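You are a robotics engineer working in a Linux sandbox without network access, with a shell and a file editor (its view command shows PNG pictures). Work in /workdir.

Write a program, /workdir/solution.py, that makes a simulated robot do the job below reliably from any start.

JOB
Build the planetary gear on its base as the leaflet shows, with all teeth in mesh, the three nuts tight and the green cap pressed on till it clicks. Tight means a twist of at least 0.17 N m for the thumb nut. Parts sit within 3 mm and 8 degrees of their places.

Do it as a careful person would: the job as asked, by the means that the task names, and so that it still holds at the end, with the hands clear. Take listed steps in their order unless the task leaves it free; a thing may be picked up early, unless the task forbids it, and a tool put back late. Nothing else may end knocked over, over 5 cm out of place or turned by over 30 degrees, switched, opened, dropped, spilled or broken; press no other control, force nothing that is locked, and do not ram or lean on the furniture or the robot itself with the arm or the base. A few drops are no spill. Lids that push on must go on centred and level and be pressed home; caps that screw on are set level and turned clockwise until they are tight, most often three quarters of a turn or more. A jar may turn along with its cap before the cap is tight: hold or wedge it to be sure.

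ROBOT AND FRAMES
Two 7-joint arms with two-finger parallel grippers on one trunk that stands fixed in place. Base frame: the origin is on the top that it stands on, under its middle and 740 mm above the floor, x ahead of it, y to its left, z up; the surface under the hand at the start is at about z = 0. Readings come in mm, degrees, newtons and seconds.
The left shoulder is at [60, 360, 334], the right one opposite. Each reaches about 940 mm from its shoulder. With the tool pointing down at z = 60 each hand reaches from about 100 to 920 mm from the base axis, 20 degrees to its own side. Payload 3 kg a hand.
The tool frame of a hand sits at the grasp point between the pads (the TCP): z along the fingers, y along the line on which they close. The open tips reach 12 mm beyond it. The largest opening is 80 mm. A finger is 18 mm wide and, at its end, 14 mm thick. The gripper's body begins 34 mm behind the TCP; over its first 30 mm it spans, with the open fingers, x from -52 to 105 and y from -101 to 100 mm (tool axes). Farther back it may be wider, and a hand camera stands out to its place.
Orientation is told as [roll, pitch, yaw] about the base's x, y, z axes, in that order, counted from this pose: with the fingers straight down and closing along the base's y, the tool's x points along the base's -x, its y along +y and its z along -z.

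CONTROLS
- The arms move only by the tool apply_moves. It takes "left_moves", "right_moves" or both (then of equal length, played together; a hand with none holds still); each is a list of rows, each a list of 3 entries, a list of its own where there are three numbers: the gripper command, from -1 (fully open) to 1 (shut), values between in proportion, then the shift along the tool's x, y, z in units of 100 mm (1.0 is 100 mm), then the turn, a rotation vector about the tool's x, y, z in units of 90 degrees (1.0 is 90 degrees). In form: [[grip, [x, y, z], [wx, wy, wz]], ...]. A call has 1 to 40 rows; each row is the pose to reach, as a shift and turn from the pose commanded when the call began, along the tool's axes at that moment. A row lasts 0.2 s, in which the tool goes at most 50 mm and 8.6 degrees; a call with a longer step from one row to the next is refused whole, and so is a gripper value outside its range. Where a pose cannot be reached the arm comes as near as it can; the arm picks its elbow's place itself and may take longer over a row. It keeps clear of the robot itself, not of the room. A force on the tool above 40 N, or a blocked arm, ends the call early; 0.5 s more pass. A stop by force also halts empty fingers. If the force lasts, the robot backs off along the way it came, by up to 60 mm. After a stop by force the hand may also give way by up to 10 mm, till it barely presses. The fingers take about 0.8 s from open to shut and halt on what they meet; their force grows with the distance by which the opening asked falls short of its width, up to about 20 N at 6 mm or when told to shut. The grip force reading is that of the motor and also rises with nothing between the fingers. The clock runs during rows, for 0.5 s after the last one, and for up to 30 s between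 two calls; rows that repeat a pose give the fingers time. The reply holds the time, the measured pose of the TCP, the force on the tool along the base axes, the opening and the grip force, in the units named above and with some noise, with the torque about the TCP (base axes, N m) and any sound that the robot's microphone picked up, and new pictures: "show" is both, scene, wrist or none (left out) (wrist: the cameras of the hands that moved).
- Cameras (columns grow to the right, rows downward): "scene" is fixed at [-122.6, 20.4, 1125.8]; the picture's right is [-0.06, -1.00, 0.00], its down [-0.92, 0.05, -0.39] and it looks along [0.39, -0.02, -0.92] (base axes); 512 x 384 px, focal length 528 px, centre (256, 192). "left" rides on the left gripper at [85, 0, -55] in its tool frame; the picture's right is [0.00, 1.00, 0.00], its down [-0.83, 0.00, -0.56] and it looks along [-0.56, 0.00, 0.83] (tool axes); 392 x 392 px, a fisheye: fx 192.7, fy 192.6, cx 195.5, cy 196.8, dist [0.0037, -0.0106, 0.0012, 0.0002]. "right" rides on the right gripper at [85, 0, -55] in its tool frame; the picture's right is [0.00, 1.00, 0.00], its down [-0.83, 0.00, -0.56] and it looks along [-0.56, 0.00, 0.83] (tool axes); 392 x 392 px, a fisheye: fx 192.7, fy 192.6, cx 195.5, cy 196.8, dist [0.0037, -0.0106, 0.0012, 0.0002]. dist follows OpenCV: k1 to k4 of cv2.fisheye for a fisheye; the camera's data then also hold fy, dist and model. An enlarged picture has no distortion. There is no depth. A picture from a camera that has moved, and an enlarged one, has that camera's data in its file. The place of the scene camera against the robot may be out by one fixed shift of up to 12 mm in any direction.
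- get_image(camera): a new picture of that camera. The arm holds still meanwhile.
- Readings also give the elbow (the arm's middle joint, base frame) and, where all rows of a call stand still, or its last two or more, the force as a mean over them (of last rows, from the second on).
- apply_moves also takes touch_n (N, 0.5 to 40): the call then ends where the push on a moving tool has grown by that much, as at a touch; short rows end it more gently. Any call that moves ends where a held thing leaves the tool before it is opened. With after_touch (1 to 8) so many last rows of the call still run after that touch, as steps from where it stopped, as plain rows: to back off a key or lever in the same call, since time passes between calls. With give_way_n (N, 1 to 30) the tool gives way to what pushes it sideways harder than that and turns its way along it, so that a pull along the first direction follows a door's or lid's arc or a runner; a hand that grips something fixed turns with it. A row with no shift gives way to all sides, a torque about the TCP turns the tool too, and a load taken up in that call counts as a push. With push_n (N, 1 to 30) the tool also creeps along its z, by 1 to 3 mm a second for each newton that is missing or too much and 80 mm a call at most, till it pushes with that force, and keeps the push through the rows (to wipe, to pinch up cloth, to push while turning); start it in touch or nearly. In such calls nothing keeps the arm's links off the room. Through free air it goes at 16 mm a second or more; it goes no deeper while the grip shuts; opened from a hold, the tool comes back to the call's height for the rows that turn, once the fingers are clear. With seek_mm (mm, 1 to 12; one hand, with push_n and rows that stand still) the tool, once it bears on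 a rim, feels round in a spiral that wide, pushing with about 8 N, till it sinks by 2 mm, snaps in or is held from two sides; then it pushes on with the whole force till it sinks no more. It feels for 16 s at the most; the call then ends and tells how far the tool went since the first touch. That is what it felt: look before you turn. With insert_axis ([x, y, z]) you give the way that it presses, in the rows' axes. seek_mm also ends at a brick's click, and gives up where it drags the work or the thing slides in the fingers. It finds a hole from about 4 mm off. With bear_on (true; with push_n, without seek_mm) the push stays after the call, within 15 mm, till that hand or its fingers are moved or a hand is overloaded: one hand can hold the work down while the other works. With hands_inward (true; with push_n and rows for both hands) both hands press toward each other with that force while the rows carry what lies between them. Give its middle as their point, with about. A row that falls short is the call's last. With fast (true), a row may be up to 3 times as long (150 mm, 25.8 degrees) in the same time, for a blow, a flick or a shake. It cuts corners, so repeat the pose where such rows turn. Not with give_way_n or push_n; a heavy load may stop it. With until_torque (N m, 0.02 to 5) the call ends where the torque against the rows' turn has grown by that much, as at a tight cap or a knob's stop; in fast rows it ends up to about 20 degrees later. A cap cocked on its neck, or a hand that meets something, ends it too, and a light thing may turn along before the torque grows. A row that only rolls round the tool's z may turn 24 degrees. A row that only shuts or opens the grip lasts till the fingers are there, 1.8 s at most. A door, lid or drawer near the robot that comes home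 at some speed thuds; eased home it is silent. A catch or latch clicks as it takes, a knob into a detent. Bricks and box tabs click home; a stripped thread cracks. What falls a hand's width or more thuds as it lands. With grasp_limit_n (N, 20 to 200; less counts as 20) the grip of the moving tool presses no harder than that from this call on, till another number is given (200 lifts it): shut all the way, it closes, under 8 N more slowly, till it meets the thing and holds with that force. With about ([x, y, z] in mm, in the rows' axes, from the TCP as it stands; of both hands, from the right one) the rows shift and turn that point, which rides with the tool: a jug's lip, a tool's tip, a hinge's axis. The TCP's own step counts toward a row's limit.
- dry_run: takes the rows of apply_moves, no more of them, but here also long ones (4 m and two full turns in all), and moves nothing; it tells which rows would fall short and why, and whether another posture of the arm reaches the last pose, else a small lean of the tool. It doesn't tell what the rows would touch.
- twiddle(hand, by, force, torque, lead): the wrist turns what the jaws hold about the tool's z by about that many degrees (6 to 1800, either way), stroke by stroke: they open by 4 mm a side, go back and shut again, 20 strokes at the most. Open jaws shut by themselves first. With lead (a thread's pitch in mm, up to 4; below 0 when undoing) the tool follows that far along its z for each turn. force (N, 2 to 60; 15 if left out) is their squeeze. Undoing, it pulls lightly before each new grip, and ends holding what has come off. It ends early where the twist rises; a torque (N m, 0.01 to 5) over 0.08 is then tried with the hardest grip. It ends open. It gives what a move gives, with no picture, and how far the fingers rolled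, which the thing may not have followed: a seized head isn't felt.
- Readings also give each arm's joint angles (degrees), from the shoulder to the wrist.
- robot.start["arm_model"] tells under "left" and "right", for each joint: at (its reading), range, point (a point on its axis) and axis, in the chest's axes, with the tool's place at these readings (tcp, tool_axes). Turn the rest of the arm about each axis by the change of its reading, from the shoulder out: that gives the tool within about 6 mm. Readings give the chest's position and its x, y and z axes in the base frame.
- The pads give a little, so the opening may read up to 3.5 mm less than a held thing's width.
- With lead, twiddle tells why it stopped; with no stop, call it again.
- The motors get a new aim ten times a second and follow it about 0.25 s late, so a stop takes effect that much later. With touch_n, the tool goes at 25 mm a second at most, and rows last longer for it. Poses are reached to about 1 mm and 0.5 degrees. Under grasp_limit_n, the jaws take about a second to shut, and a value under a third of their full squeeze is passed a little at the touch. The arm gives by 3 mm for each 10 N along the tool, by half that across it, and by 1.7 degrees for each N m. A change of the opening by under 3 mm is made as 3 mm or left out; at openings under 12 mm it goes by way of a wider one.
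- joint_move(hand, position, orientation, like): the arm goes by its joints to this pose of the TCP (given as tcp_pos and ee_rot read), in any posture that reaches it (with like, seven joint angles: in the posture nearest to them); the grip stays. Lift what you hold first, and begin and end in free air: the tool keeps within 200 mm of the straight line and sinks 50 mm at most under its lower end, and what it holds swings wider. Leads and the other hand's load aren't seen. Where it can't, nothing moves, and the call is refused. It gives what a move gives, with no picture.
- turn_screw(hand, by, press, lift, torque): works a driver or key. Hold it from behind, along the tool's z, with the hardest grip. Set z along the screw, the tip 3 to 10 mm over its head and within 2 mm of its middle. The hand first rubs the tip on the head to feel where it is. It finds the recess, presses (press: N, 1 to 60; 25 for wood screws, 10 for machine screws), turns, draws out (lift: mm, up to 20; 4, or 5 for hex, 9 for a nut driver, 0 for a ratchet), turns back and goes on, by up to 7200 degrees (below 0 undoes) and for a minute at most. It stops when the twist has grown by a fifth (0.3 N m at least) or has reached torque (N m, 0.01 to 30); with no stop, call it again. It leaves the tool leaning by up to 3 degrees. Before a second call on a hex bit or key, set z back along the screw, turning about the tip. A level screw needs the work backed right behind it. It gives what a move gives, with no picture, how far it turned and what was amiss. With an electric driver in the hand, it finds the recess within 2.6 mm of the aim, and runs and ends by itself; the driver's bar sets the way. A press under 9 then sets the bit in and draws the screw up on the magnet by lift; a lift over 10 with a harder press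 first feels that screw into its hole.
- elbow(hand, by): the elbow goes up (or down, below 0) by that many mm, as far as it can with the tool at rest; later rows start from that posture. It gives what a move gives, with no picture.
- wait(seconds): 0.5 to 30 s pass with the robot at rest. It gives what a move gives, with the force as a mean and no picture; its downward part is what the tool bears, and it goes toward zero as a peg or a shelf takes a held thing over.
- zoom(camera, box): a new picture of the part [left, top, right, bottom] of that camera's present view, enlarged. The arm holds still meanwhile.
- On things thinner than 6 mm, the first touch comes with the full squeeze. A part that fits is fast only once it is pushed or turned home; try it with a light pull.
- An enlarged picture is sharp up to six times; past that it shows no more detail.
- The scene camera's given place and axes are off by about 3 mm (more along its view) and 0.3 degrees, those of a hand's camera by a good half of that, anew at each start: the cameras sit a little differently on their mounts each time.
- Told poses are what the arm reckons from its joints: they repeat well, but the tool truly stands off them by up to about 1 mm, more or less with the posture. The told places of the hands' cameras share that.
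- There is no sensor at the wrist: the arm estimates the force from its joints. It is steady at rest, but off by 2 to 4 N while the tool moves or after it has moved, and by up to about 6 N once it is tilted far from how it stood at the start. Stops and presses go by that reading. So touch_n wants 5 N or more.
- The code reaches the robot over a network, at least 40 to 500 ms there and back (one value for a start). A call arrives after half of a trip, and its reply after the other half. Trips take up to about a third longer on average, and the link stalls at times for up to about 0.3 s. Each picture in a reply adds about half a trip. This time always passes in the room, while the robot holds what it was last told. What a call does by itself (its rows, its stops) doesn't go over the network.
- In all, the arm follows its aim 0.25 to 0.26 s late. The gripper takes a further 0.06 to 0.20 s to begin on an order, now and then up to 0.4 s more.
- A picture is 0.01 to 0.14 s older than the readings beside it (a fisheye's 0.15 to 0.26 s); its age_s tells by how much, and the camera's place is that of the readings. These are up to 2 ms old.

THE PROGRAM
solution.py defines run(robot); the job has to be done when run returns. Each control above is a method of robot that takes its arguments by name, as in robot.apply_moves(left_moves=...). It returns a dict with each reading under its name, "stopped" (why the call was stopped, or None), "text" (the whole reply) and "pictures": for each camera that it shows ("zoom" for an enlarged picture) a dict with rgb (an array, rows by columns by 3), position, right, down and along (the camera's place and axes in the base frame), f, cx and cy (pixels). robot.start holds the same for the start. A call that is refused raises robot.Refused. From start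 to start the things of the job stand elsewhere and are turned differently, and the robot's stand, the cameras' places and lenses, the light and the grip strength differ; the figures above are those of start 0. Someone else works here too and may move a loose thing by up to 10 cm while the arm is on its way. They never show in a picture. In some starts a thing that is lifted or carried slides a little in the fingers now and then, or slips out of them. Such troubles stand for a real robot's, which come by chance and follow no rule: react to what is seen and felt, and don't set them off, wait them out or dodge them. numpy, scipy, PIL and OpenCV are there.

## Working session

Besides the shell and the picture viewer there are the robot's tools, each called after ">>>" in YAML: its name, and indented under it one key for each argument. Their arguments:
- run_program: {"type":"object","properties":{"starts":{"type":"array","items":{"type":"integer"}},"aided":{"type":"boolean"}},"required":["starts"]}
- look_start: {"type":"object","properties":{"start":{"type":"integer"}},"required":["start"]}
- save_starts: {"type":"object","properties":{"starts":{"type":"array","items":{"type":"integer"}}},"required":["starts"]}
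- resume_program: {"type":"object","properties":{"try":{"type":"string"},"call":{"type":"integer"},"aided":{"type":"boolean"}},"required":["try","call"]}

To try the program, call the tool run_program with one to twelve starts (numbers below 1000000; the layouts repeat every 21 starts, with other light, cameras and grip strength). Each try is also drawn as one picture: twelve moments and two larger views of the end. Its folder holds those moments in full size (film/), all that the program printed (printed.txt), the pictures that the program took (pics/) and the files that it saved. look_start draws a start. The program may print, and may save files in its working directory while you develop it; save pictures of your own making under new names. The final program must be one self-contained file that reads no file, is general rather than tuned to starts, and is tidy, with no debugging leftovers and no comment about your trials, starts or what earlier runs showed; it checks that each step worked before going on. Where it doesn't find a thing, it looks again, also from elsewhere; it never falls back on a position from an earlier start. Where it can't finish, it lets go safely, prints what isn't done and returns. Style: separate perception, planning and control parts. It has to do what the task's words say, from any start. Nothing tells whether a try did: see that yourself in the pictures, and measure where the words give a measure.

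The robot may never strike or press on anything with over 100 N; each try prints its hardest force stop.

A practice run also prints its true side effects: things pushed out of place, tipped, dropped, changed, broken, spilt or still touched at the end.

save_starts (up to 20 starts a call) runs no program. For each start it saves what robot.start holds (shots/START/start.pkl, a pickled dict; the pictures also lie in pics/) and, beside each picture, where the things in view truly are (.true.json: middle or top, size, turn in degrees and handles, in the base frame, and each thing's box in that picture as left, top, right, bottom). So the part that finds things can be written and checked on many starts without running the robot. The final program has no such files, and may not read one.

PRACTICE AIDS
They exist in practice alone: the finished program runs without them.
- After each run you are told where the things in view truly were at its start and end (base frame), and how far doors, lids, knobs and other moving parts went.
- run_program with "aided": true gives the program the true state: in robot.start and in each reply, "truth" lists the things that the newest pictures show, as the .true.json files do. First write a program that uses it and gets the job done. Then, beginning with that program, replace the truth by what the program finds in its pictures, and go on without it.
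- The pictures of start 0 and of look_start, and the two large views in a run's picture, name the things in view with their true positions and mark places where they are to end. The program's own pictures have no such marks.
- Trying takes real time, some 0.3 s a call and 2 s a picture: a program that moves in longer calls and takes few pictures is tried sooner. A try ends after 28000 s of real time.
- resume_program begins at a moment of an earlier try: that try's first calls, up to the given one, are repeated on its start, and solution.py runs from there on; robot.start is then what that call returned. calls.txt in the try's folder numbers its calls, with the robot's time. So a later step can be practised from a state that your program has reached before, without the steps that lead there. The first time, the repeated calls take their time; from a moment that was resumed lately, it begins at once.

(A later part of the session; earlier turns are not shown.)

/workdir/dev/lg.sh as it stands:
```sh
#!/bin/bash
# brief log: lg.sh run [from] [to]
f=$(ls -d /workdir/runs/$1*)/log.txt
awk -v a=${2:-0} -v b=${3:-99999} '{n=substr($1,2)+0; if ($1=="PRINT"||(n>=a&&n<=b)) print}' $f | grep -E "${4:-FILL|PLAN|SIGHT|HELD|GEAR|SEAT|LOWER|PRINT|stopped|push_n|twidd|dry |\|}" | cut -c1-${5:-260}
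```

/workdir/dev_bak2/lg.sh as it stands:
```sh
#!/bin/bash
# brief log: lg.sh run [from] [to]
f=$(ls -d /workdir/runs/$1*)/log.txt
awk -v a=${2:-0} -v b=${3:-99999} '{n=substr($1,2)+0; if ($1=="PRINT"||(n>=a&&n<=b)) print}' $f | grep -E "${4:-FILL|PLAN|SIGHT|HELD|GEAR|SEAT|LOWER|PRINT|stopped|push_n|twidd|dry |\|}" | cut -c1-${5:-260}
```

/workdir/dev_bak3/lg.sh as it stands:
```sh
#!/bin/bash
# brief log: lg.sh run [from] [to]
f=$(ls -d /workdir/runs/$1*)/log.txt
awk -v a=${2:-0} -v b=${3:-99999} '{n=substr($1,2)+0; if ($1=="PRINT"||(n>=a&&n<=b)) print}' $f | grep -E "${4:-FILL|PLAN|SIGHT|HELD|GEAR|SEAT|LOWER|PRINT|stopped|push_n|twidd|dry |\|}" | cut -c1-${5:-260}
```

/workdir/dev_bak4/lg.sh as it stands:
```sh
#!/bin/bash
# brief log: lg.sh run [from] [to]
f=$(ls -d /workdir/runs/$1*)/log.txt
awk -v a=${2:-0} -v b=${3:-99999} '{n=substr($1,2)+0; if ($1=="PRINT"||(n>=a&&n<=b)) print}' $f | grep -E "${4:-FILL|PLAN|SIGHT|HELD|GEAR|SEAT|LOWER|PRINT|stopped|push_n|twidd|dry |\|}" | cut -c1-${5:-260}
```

View /workdir/pics/m1.png

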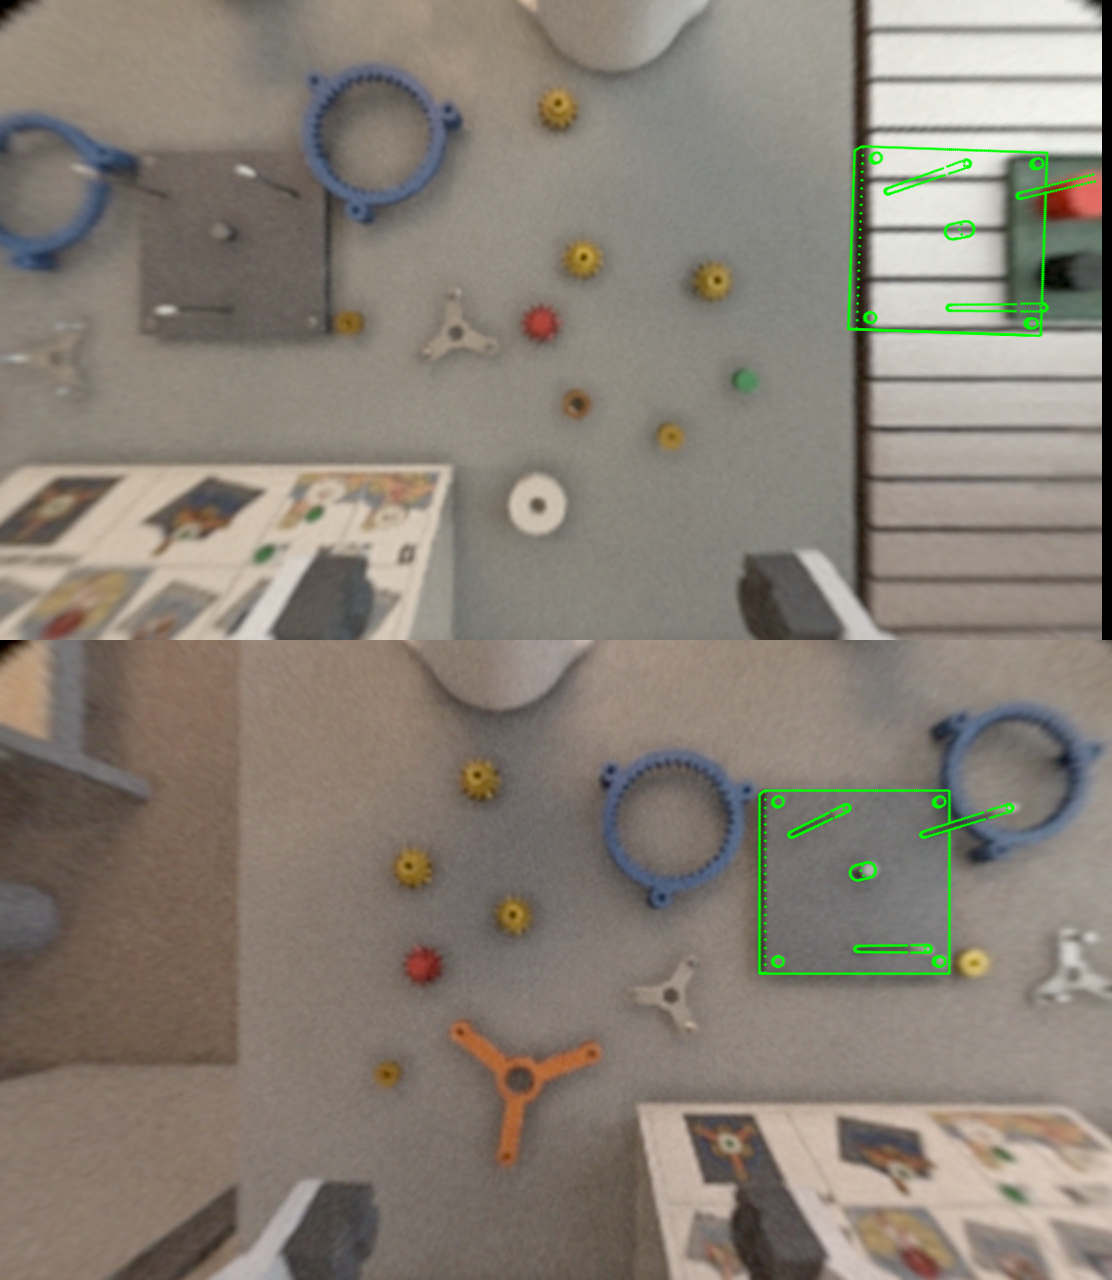

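```bash
cd /workdir; for r in runs/019* runs/020*; do grep -m1 GEAR $r/log.txt; done; grep -E "SURVEY|PLAN|PRINT|HUNT|DROP|FILL" runs/020_start215/log.txt | tail -62 | head -30 | cut -c1-260; echo; grep -E "SURVEY|PLAN|PRINT|HUNT|DROP|FILL" runs/020_start226/log.txt | tail -55 | head -20 | cut -c1-300
```

```text
[10 28] GEAR cpu 0.1 base 0.61 [294.26 -10.99   2.02] yaw -0.21 tilt 0.07 moved [-0.74 -1.18 -0.23]
[10 27] GEAR cpu 0.1 base 0.68 [295.1  -10.22   2.21] yaw 0.23 tilt 0.02 moved [ 2.1   1.71 -0.04]
[11 30] GEAR cpu 0.1 base 0.71 [295.2   90.09   2.16] yaw 0.05 tilt 0.09 moved [ 1.2  -0.07 -0.09]
[10 27] GEAR cpu 0.1 base 0.78 [294.8   -9.28   2.09] yaw 0.19 tilt 0.01 moved [ 0.8  -1.16 -0.16]
[10 31] GEAR cpu 0.2 base 0.65 [ 294.53 -110.04    2.04] yaw -0.12 tilt 0.03 moved [ 1.53 -3.18 -0.21]
[11 28] GEAR cpu 0.1 base 0.72 [295.01  -9.83   2.04] yaw 0.03 tilt 0.07 moved [ 0.01 -1.26 -0.21]
[9 31] GEAR cpu 0.2 base 0.75 [295.26 -10.04   1.68] yaw 0.08 tilt 0.02 moved [ 0.26 -1.44 -0.57]
[10 30] GEAR cpu 0.1 base 0.74 [ 294.34 -110.36    2.01] yaw 0.15 tilt 0.16 moved [ 1.34 -0.12 -0.24]
[10 30] GEAR cpu 0.1 base 0.69 [ 295.12 -109.25    1.94] yaw 0.06 tilt 0.04 moved [ 0.12 -1.29 -0.31]
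[9 34] GEAR cpu 0.2 base 0.62 [295.    -9.03   2.26] yaw -0.02 tilt 0.07 moved [ 0.   -1.21  0.01]
[11 29] GEAR cpu 0.1 base 0.66 [294.51 -10.18   2.09] yaw 0.10 tilt 0.08 moved [ 1.51 -5.37 -0.16]
[9 26] GEAR cpu 0.2 base 0.72 [294.88 -10.27   2.29] yaw 0.12 tilt 0.01 moved [ 1.88 -2.24  0.04]
[528 914] === FILL ['nut a', 'nut b', 'nut c'] WALL 41.6 cpu 170
[532 924] PLAN nut a left cost 3.3 lean 0.0 tilt 0>0 [405.16 361.5   17.  ] [345.   0.  17. -40.] -> [368.88  -9.79  96.42] [482. -50.  96.  10.]
[537 929] PLAN nut a left cost 3.3 lean 0.0 tilt 0>0 [405.52 361.03  17.  ] [346.   0.  17. -40.] -> [368.88  -9.79  96.42] [482. -50.  96.  10.]
[570 1035] === FILL ['nut b', 'nut c'] WALL 46.0 cpu 174
[574 1044] PLAN nut c right cost 3.5 lean 0.0 tilt 0>0 [ 581.07 -415.75   17.  ] [524.  -6.  17.  46.] -> [258.32 -73.98  96.49] [348.  55.  96. -15.]
[579 1049] PLAN nut c right cost 3.5 lean 0.0 tilt 0>0 [ 581.96 -415.79   17.  ] [525.  -6.  17.  46.] -> [258.32 -73.98  96.49] [348.  55.  96. -15.]
[612 1159] === FILL ['nut b'] WALL 50.5 cpu 179
[612 1159] PLAN none
PRINT Trouble: no nut is within reach.
[617 1174] SURVEY base [294.71  -9.47   2.25] yaw 0.1 tilt 0.0 leaflet [496. -15.   4.] [('wheel', [520.0, 368.0], -10), ('cap', [308.0, 488.0], 0), ('nut', [409.0, -16.0], 0)] doubtful [] astray []
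[617 1174] === FILL ['nut b'] WALL 51.6 cpu 188
[617 1174] PLAN none
PRINT Trouble: no nut is within reach.
[621 1186] SURVEY base [294.71  -9.47   2.25] yaw 0.1 tilt 0.0 leaflet [496. -15.   4.] [('wheel', [520.0, 368.0], -10), ('cap', [308.0, 489.0], 0), ('nut', [408.0, -16.0], 0)] doubtful [] astray []
[621 1186] === FILL ['nut b'] WALL 51.9 cpu 198
[621 1186] PLAN none
PRINT Trouble: no nut is within reach.
[625 1198] SURVEY base [294.71  -9.47   2.25] yaw 0.1 tilt 0.0 leaflet [496. -15.   4.] [('wheel', [520.0, 368.0], -10), ('cap', [308.0, 489.0], 0), ('nut', [409.0, -17.0], 0)] doubtful [] astray []
[625 1198] === FILL ['nut b'] WALL 52.3 cpu 208
[625 1198] PLAN none
PRINT Trouble: no nut is within reach.
[629 1210] SURVEY base [294.71  -9.47   2.25] yaw 0.1 tilt 0.0 leaflet [496. -15.   4.] [('wheel', [520.0, 368.0], -10), ('cap', [308.0, 489.0], 0), ('nut', [409.0, -17.0], 0)] doubtful [] astray []
[629 1210] === FILL ['nut b'] WALL 52.6 cpu 218
[629 1210] PLAN none
PRINT Trouble: no nut is within reach.
[633 1222] SURVEY base [294.71  -9.47   2.25] yaw 0.1 tilt 0.0 leaflet [496. -15.   4.] [('wheel', [520.0, 368.0], -10), ('cap', [308.0, 489.0], 0), ('nut', [408.0, -16.0], 0)] doubtful [] astray []
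[633 1222] === FILL ['nut b'] WALL 53.0 cpu 227
[633 1222] PLAN none
PRINT Trouble: no nut is within reach.
[637 1234] SURVEY base [294.71  -9.47   2.25] yaw 0.1 tilt 0.0 leaflet [496. -15.   4.] [('wheel', [520.0, 368.0], -10), ('cap', [308.0, 489.0], 0), ('nut', [409.0, -17.0], 0)] doubtful [] astray []

[693 1300] PLAN nut b left cost 3.5 lean 0.0 tilt 0>0 [442.23 108.6   17.  ] [457. -33.  17.  13.] -> [257.38  55.09  96.47] [363. -57.  96.  17.]
[726 1404] === FILL ['wheel'] WALL 63.7 cpu 257
[728 1404] PLAN wheel left cost 2.7 lean 0.0 tilt 0>0 [522.18 368.94  29.5 ] [462.   1.  30. -31.] -> [295.13  -9.3  102.57] [438. -58. 103.  28.]
[733 1409] PLAN wheel left cost 2.7 lean 0.0 tilt 0>0 [523.2  367.56  29.5 ] [463.   1.  30. -32.] -> [295.13  -9.3  102.57] [438. -58. 103.  28.]
[749 1435] === FILL ['cap'] WALL 65.3 cpu 262
[751 1435] PLAN cap left cost 4.3 lean 0.0 tilt 0>0 [501.46 430.86  19.5 ] [447.   9.  20. -49.] -> [295.13  -9.34 114.7 ] [438. -58. 115.  18.]
[756 1441] PLAN cap left cost 4.3 lean 0.0 tilt 0>0 [502.23 430.75  19.5 ] [448.   9.  20. -49.] -> [295.13  -9.34 114.7 ] [438. -58. 115.  18.]
[762 1455] DROP cap from [502.06 430.89   0.5 ] released at [321.15  95.94  81.33] speed [ -27. -154.  130.]
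PRINT Trouble: dropped for practice.
[772 1468] HUNT cap 70.0 support 0.84 cpu 13 middle [302.01  93.46  10.49] [309.16  96.14  10.75] yaw -9.0 tilt 92.0 moved [-19.15  -2.48   2.84] TRUTH []
[780 1491] HUNT cap 6.0 support 0.83 cpu 2 middle [301.5   93.93   9.71] [308.7   96.53   9.87] yaw -20.5 tilt 91.2 moved [-0.5   0.48 -0.78] TRUTH []
[780 1491] === FILL ['cap'] WALL 67.5 cpu 280
[780 1491] PLAN none
PRINT Trouble: no cap is within reach.
[785 1504] SURVEY base [294.69  -9.59   2.25] yaw 0.1 tilt 0.0 leaflet [496.  30.   4.] [('cap', [309.0, 97.0], -20)] doubtful [] astray ['cap']
[785 1504] === FILL ['cap'] WALL 68.6 cpu 288
[785 1504] PLAN none
PRINT Trouble: no cap is within reach.
[789 1514] SURVEY base [294.69  -9.59   2.25] yaw 0.1 tilt 0.0 leaflet [496.  30.   4.] [('cap', [309.0, 97.0], -20)] doubtful [] astray ['cap']
[789 1514] === FILL ['cap'] WALL 68.9 cpu 296
```

```bash
cd /workdir; grep -E "SURVEY|PLAN|PRINT|HUNT|DROP|FILL" runs/020_start229/log.txt | sed -n '/FILL ..sun 1/,$p' | cut -c1-300; dev/lg.sh 020_start221 255 285 . 260
```

```text
[238 400] === FILL ['sun 1'] WALL 19.9 cpu 76
[240 400] PLAN sun 1 right cost 4.2 lean 0.0 tilt 0>0 [ 420.83 -471.28   32.8 ] [378. -17.  33.  47.] -> [295.58 -10.33  61.38] [422.  56.  61. -26.]
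[245 404] PLAN sun 1 right cost 4.5 lean 0.0 tilt 0>0 [ 420.2  -470.66   32.8 ] [377. -17.  33.  74.] -> [295.58 -10.33  61.38] [422.  56.  61.  34.]
[251 417] DROP sun from [ 420.05 -470.88    0.2 ] released at [ 399.73 -134.61   30.79] speed [-88. 148. 113.]
PRINT Trouble: dropped for practice.
[261 430] HUNT sun 70.0 support 0.85 cpu 16 middle [ 382.19 -133.18   11.67] [ 381.97 -133.27   24.12] yaw 146.5 tilt 178.9 moved [-17.54   1.42  -0.78] TRUTH [([382.0, -133.0, 12.0], [41.0, 41.0, 25.0], 110.0, 180)]
[269 455] HUNT sun 6.0 support 0.96 cpu 3 middle [ 382.56 -132.79   11.02] [ 382.49 -132.86   23.47] yaw 61.4 tilt 179.5 moved [ 0.37  0.39 -0.65] TRUTH [([382.0, -133.0, 12.0], [41.0, 41.0, 25.0], 110.0, 180)]
[269 455] === FILL ['sun 1'] WALL 23.9 cpu 97
[271 455] PLAN relay sun right cost 70.1 lean -24 tilt 180>111 [ 382.5  -132.78   30.09] [395.  35.  30.  70.] -> [ 368.58 -218.72   24.47] [339.  25.  24.  29.]
[279 480] === FILL ['sun 1'] WALL 24.4 cpu 100
[287 489] HUNT sun 25.0 support 0.76 cpu 6 middle [ 360.78 -238.09   12.85] [ 367.93 -232.71   21.51] yaw -22.6 tilt 134.1 moved [ 2.78 -5.04 -4.81] TRUTH [([360.0, -238.0, 13.0], [41.0, 41.0, 25.0], 77.0, 133)]
[295 505] HUNT sun 6.0 support 0.79 cpu 4 middle [ 360.87 -238.24   12.39] [ 368.01 -232.82   21.03] yaw -22.2 tilt 133.9 moved [ 0.09 -0.15 -0.47] TRUTH [([360.0, -238.0, 13.0], [41.0, 41.0, 25.0], 77.0, 133)]
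[301 520] PLAN relay sun right cost 51.5 lean -12 tilt 134>77 [ 365.26 -234.91   28.17] [330.  22.  28.  15.] -> [ 367.56 -220.12   26.35] [338.  24.  26.  29.]
[309 541] === FILL ['sun 1'] WALL 26.5 cpu 112
[317 550] HUNT sun 25.0 support 0.76 cpu 7 middle [ 347.21 -247.75   12.64] [ 352.56 -240.65   21.35] yaw 52.9 tilt 134.4 moved [-10.67 -14.6   -9.73] TRUTH [([347.0, -248.0, 13.0], [41.0, 41.0, 25.0], 93.0, 133)]
[325 567] HUNT sun 6.0 support 0.82 cpu 4 middle [ 346.87 -248.06   12.17] [ 352.19 -240.78   20.76] yaw -5.6 tilt 133.6 moved [-0.34 -0.31 -0.47] TRUTH [([347.0, -248.0, 13.0], [41.0, 41.0, 25.0], 93.0, 133)]
[327 567] PLAN relay sun right cost 52.4 lean -12 tilt 134>77 [ 350.14 -243.58   27.92] [313.  22.  28.  32.] -> [ 368.13 -240.57   26.34] [330.  21.  26.  29.]
[335 596] === FILL ['sun 1'] WALL 28.0 cpu 127
[343 605] HUNT sun 25.0 support 0.75 cpu 6 middle [ 349.1  -261.32   13.14] [ 355.41 -255.01   21.83] yaw 45.0 tilt 134.2 moved [-8.62 -8.3  -9.27] TRUTH [([349.0, -261.0, 13.0], [41.0, 41.0, 25.0], 85.0, 133)]
[351 621] HUNT sun 6.0 support 0.80 cpu 4 middle [ 348.77 -261.79   12.21] [ 355.09 -255.3    20.75] yaw 46.3 tilt 133.3 moved [-0.33 -0.47 -0.93] TRUTH [([349.0, -261.0, 13.0], [41.0, 41.0, 25.0], 85.0, 133)]
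[356 633] PLAN relay sun right cost 52.4 lean -12 tilt 133>76 [ 352.65 -257.8    27.93] [310.  19.  28.  27.] -> [ 368.13 -240.58   26.34] [330.  21.  26.  29.]
[364 656] === FILL ['sun 1'] WALL 29.3 cpu 140
[372 665] HUNT sun 25.0 support 0.73 cpu 6 middle [ 348.78 -274.98   12.24] [ 357.66 -273.81   20.88] yaw 8.0 tilt 133.9 moved [ -8.95 -21.96 -10.2 ] TRUTH [([349.0, -275.0, 13.0], [41.0, 41.0, 25.0], 97.0, 133)]
[380 681] HUNT sun 6.0 support 0.79 cpu 4 middle [ 348.61 -275.18   12.86] [ 357.57 -274.06   21.43] yaw 7.3 tilt 133.5 moved [-0.16 -0.2   0.61] TRUTH [([349.0, -275.0, 13.0], [41.0, 41.0, 25.0], 97.0, 133)]
[382 681] PLAN relay sun right cost 53.0 lean 0 tilt 134>77 [ 353.98 -274.51   26.99] [306.  16.  27.  -9.] -> [ 370.55 -474.18   25.58] [331. -20.  26.   0.]
[390 708] === FILL ['sun 1'] WALL 30.5 cpu 155
[398 718] HUNT sun 25.0 support 0.61 cpu 7 middle [ 344.25 -465.17   11.9 ] [ 352.84 -468.2    20.39] yaw 41.0 tilt 133.0 moved [-12.42   3.91 -10.51] TRUTH [([344.0, -465.0, 13.0], [41.0, 41.0, 25.0], 69.0, 133)]
[406 734] HUNT sun 6.0 support 0.73 cpu 4 middle [ 344.26 -464.89   12.81] [ 352.68 -467.97   21.45] yaw 40.1 tilt 133.9 moved [0.01 0.28 0.9 ] TRUTH [([344.0, -465.0, 13.0], [41.0, 41.0, 25.0], 69.0, 133)]
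[408 734] PLAN relay sun right cost 51.3 lean 0 tilt 134>77 [ 349.3  -466.73   26.98] [308. -20.  27.   0.] -> [ 370.56 -474.19   25.59] [331. -20.  26.   0.]
[416 758] === FILL ['sun 1'] WALL 33.2 cpu 168
[424 768] HUNT sun 25.0 support 0.71 cpu 6 middle [ 342.96 -464.17   12.47] [ 351.45 -467.28   21.02] yaw 39.7 tilt 133.4 moved [-13.7    4.91  -9.9 ] TRUTH [([343.0, -464.0, 13.0], [41.0, 41.0, 25.0], 70.0, 133)]
[432 783] HUNT sun 6.0 support 0.72 cpu 4 middle [ 342.92 -463.9    12.58] [ 351.36 -466.97   21.2 ] yaw 40.1 tilt 133.9 moved [-0.05  0.27  0.11] TRUTH [([343.0, -464.0, 13.0], [41.0, 41.0, 25.0], 70.0, 133)]
[434 783] PLAN relay sun right cost 51.3 lean 0 tilt 134>77 [ 347.97 -465.74   26.74] [307. -20.  27.   0.] -> [ 370.56 -474.19   25.58] [331. -20.  26.   0.]
[442 808] === FILL ['sun 1'] WALL 34.2 cpu 181
[450 817] HUNT sun 25.0 support 0.72 cpu 5 middle [ 345.15 -464.89   12.01] [ 353.63 -468.04   20.56] yaw 39.6 tilt 133.4 moved [-11.51   4.19 -10.37] TRUTH [([345.0, -465.0, 13.0], [41.0, 41.0, 25.0], 69.0, 133)]
[458 832] HUNT sun 6.0 support 0.76 cpu 4 middle [ 344.98 -464.66   12.61] [ 353.48 -467.77   21.15] yaw 39.9 tilt 133.3 moved [-0.17  0.23  0.6 ] TRUTH [([345.0, -465.0, 13.0], [41.0, 41.0, 25.0], 69.0, 133)]
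[460 832] PLAN relay sun right cost 50.9 lean 0 tilt 133>76 [ 350.06 -466.52   26.72] [309. -20.  27.   0.] -> [ 370.55 -474.19   25.57] [331. -20.  26.   0.]
[468 856] === FILL ['sun 1'] WALL 35.3 cpu 192
[476 865] HUNT sun 25.0 support 0.64 cpu 7 middle [ 346.39 -465.41   12.23] [ 355.   -468.43   20.7 ] yaw 40.8 tilt 132.9 moved [-10.28   3.67 -10.2 ] TRUTH [([347.0, -465.0, 13.0], [41.0, 41.0, 25.0], 70.0, 133)]
[484 882] HUNT sun 6.0 support 0.80 cpu 4 middle [ 346.51 -465.15   12.42] [ 355.03 -468.3    20.94] yaw 39.3 tilt 133.2 moved [0.12 0.26 0.19] TRUTH [([347.0, -465.0, 13.0], [41.0, 41.0, 25.0], 70.0, 133)]
[486 882] PLAN relay sun right cost 50.7 lean 0 tilt 133>76 [ 351.61 -467.04   26.52] [311. -20.  27.  -0.] -> [ 370.55 -474.19   25.58] [331. -20.  26.   0.]
[494 906] === FILL ['sun 1'] WALL 36.3 cpu 206
[502 915] HUNT sun 25.0 support 0.69 cpu 7 middle [ 344.92 -464.86   12.33] [ 353.5  -467.94   20.81] yaw 40.2 tilt 132.9 moved [-11.75   4.23 -10.13] TRUTH [([345.0, -465.0, 13.0], [41.0, 41.0, 25.0], 70.0, 133)]
[510 932] HUNT sun 6.0 support 0.69 cpu 4 middle [ 344.69 -465.08   12.48] [ 353.34 -468.04   20.93] yaw 41.6 tilt 132.7 moved [-0.23 -0.22  0.15] TRUTH [([345.0, -465.0, 13.0], [41.0, 41.0, 25.0], 70.0, 133)]
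[512 932] PLAN relay sun right cost 50.6 lean 0 tilt 133>76 [ 349.87 -466.85   26.54] [309. -20.  27.   1.] -> [ 370.54 -474.18   25.57] [331. -20.  26.   0.]
[520 957] === FILL ['sun 1'] WALL 37.4 cpu 220
[528 967] HUNT sun 25.0 support 0.72 cpu 7 middle [ 342.81 -464.45   12.22] [ 351.25 -467.68   20.78] yaw 39.1 tilt 133.5 moved [-13.87   4.64 -10.29] TRUTH [([343.0, -464.0, 13.0], [41.0, 41.0, 25.0], 68.0, 133)]
[536 983] HUNT sun 6.0 support 0.76 cpu 3 middle [ 342.63 -464.42   12.36] [ 351.12 -467.66   20.86] yaw 39.4 tilt 133.1 moved [-0.18  0.02  0.14] TRUTH [([343.0, -464.0, 13.0], [41.0, 41.0, 25.0], 68.0, 133)]
[538 983] PLAN relay sun right cost 51.0 lean 0 tilt 133>76 [ 347.71 -466.36   26.45] [307. -20.  26.  -1.] -> [ 370.54 -474.19   25.57] [331. -20.  26.   0.]
PRINT Not done: stopped because no sun could be brought to the gear; not built in: sun 1, carrier 2, ring 2, planet 2a, planet 2b, planet 2c, sun 2, bridge, nut a, nut b, nut c, wheel, cap.
[256 475]   apply r 8  [339.1, -108.5, 152.5] [-0.3, 0.0, -0.1] F [-1.4, 0.9, -2.2] T [-0.03, 0.12, 0.01] o 77.0 q [42, -9, 0, 160, 0, 28, 42]  
[257 475]   zoom {'camera': 'right', 'box': [114, 40, 277, 204]}
[257 475] GEAR cpu 0.3 base 0.74 [ 294.83 -109.18    2.52] yaw 0.12 tilt 0.02 moved [-0.29  0.09  0.27]
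[257 475]        carrier 1 0.50 (0.5,0.6) -0.5 | ring 1 0.68 (-0.2,-0.2) 0.3 | p1a 0.78 (0.2,-0.3) 1.6 | p1c 0.77 (0.4,-0.2) 0.2 | p1b 0.89 (0.7,-0.8) 0.3 | sun 1 0.75 (0.2,-0.7) 0.0 | carrier 2 0.71 (-0.2,-0.7) 0.2
[257 475] === FILL ['ring 2'] WALL 17.8 cpu 41
[259 475] PLAN relay ring right cost 9.6 lean 30 tilt 0>0 [ 268.47 -377.64   20.39] [209.  -5.  20.  20.] -> [ 242.39 -655.29   20.39] [347. -58.  20.  13.]
[260 482]   apply r 13  [308.9, -366.6, 94.8] [-0.3, 30.2, 14.8] F [-0.2, 1.2, -1.5] T [0.09, 0.07, 0.11] o 28.3 q [23, -2, -22, 163, -10, 49, -4]  
[261 482]   zoom {'camera': 'right', 'box': [174, 110, 333, 267]}
[261 482] SIGHT ring support 0.78 [ 246.82 -321.47    0.  ] yaw 1.1 tilt 0.0 moved [-0.54  0.53  0.  ]
[263 482] PLAN relay ring right cost 9.6 lean 30 tilt 0>0 [ 268.98 -376.69   20.39] [210.  -5.  20.  21.] -> [ 243.12 -655.87   20.39] [348. -58.  20.  14.]
[264 487]   apply r 7  [289.6, -370.7, 59.0] [-0.3, 30.2, 15.7] F [-1.8, 1.8, -0.2] T [0.05, -0.13, 0.23] o 28.3 q [23, 4, -21, 166, -9, 40, -6]  
[265 489]   apply r 2  [284.7, -372.2, 50.2] [-0.2, 30.2, 15.7] F [-0.7, 2.6, -0.9] T [0.0, -0.05, 0.2] o 28.3 q [23, 6, -21, 166, -9, 38, -6]  
[266 491]   apply r 7 {'touch_n': 8.0} [268.7, -376.6, 21.3] [-0.2, 30.2, 16.2] F [0.6, 1.5, -0.8] T [-0.04, 0.04, 0.16] o 28.3 q [24, 13, -22, 168, -5, 30, -9]  
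[267 493]   apply r 2  [268.7, -376.6, 21.2] [-0.4, 30.3, 16.1] F [0.4, 1.3, -0.4] T [-0.06, 0.05, 0.17] o 13.9 q [24, 13, -22, 168, -6, 30, -9]  
[268 498]   apply r 20  [243.2, -655.7, 52.4] [-0.4, 30.2, -44.1] F [-2.3, 1.1, -0.7] T [0.01, -0.08, 0.03] o 13.3 q [-9, 24, -43, 144, 15, 50, -22]  
[269 499]   apply r 8 {'touch_n': 6.0} [243.0, -655.8, 45.7] [-0.5, 30.3, -44.2] F [-1.1, 1.2, -1.3] T [-0.01, 0.01, -0.1] o 13.5 q [-9, 25, -42, 144, 16, 49, -23] stopped in row 4 (right hand): the force on the tool changed by as muc 
PRINT Trouble: something lies where the ring was to be put down.
[270 500]   apply r 2  [243.5, -655.7, 45.7] [-0.7, 30.3, -44.3] F [-1.0, 0.3, -0.8] T [0.09, 0.06, -0.05] o 13.5 q [-9, 25, -42, 144, 15, 49, -22]  
[272 509]   apply r 29  [335.5, 44.1, 50.3] [-0.3, 29.9, 31.7] F [0.5, 1.3, -1.6] T [0.02, 0.03, 0.0] o 13.5 q [52, 32, 0, 116, 11, 60, 13]  
[273 510]   apply r 8 {'touch_n': 6.0} [335.6, 44.4, 44.8] [-0.3, 29.9, 31.7] F [0.3, 1.2, -1.9] T [0.17, 0.02, 0.06] o 13.5 q [52, 33, 0, 116, 11, 60, 13] stopped in row 3 (right hand): the force on the tool changed by as muc 
[274 512]   apply r 1  [335.5, 44.2, 45.0] [-0.3, 29.9, 31.8] F [1.0, 1.8, -0.8] T [0.12, 0.01, 0.03] o 20.6 q [52, 33, 0, 116, 11, 60, 13]  
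[275 514]   apply r 5  [354.3, 56.4, 83.7] [-0.3, 29.9, 31.7] F [-2.4, 0.3, -1.4] T [0.12, -0.27, 0.07] o 20.6 q [51, 31, 0, 112, 10, 66, 13]  
[276 516]   apply r 9  [354.3, 56.1, 200.1] [-0.3, 29.9, 31.8] F [0.1, 2.9, -2.0] T [-0.1, 0.09, 0.04] o 20.6 q [51, 19, 1, 111, 9, 79, 15]  
[277 520]   apply r 16  [429.9, -299.4, 330.9] [0.0, 20.0, 0.2] F [0.2, 0.7, -1.3] T [0.04, -0.1, 0.04] o 79.8 q [29, -19, -20, 135, -2, 82, 12]  
[278 525]   apply l 15  [431.2, 300.4, 329.5] [0.1, 20.3, 0.3] F [1.4, 1.5, 0.0] T [-0.09, 0.3, 0.09] o 79.6 q [-15, -18, 21, 135, 8, 83, 2]  
[279 525]   get_image {'camera': 'left'}
[280 525]   get_image {'camera': 'right'}
[280 525] SURVEY base [ 294.84 -109.18    2.52] yaw 0.1 tilt 0.0 leaflet [504. -95.   4.] [('ring', [297.0, 89.0], 20), ('bridge', [441.0, -445.0], 0), ('wheel', [499.0, 246.0], -5), ('planet', [207.0, 239.0], 15), ('planet', [136.0, -463.0], 15), ('planet', [
[280 525] === FILL ['ring 2'] WALL 20.3 cpu 52
[281 537]   apply r 15  [343.2, -641.8, 301.6] [0.1, -0.1, -44.8] F [-0.9, 2.0, 0.7] T [-0.1, -0.05, 0.22] o 79.8 q [-2, -31, -41, 147, -23, 60, 18]  
[282 539]   joint r 0 {'hand': 'right', 'position': [342.842712474619, -642.642712474619, 300.0], 'orientation': [0.0, 0.0, -45.00000000000001], 'like': [-44.99999999999999, -20, 0, 145, 0, 55, 0]} [343.3, -642.9, 299.7] [0.2, -0.1, -45.1] F [1.0, 1.0, -0.8] T
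[284 544]   apply l 15  [298.9, 88.9, 160.0] [-0.1, 0.1, -63.7] F [2.0, 0.3, -0.2] T [-0.08, 0.19, 0.24] o 79.6 q [13, -15, 39, 162, 19, 31, -28]  
[285 545]   apply l 1  [298.9, 89.0, 160.0] [-0.1, 0.1, -63.7] F [2.0, 0.2, -0.4] T [-0.07, 0.19, 0.23] o 79.6 q [13, -15, 39, 162, 19, 31, -28]  
PRINT Trouble: the wheel does not lie as it did.
PRINT The gear is built.
```

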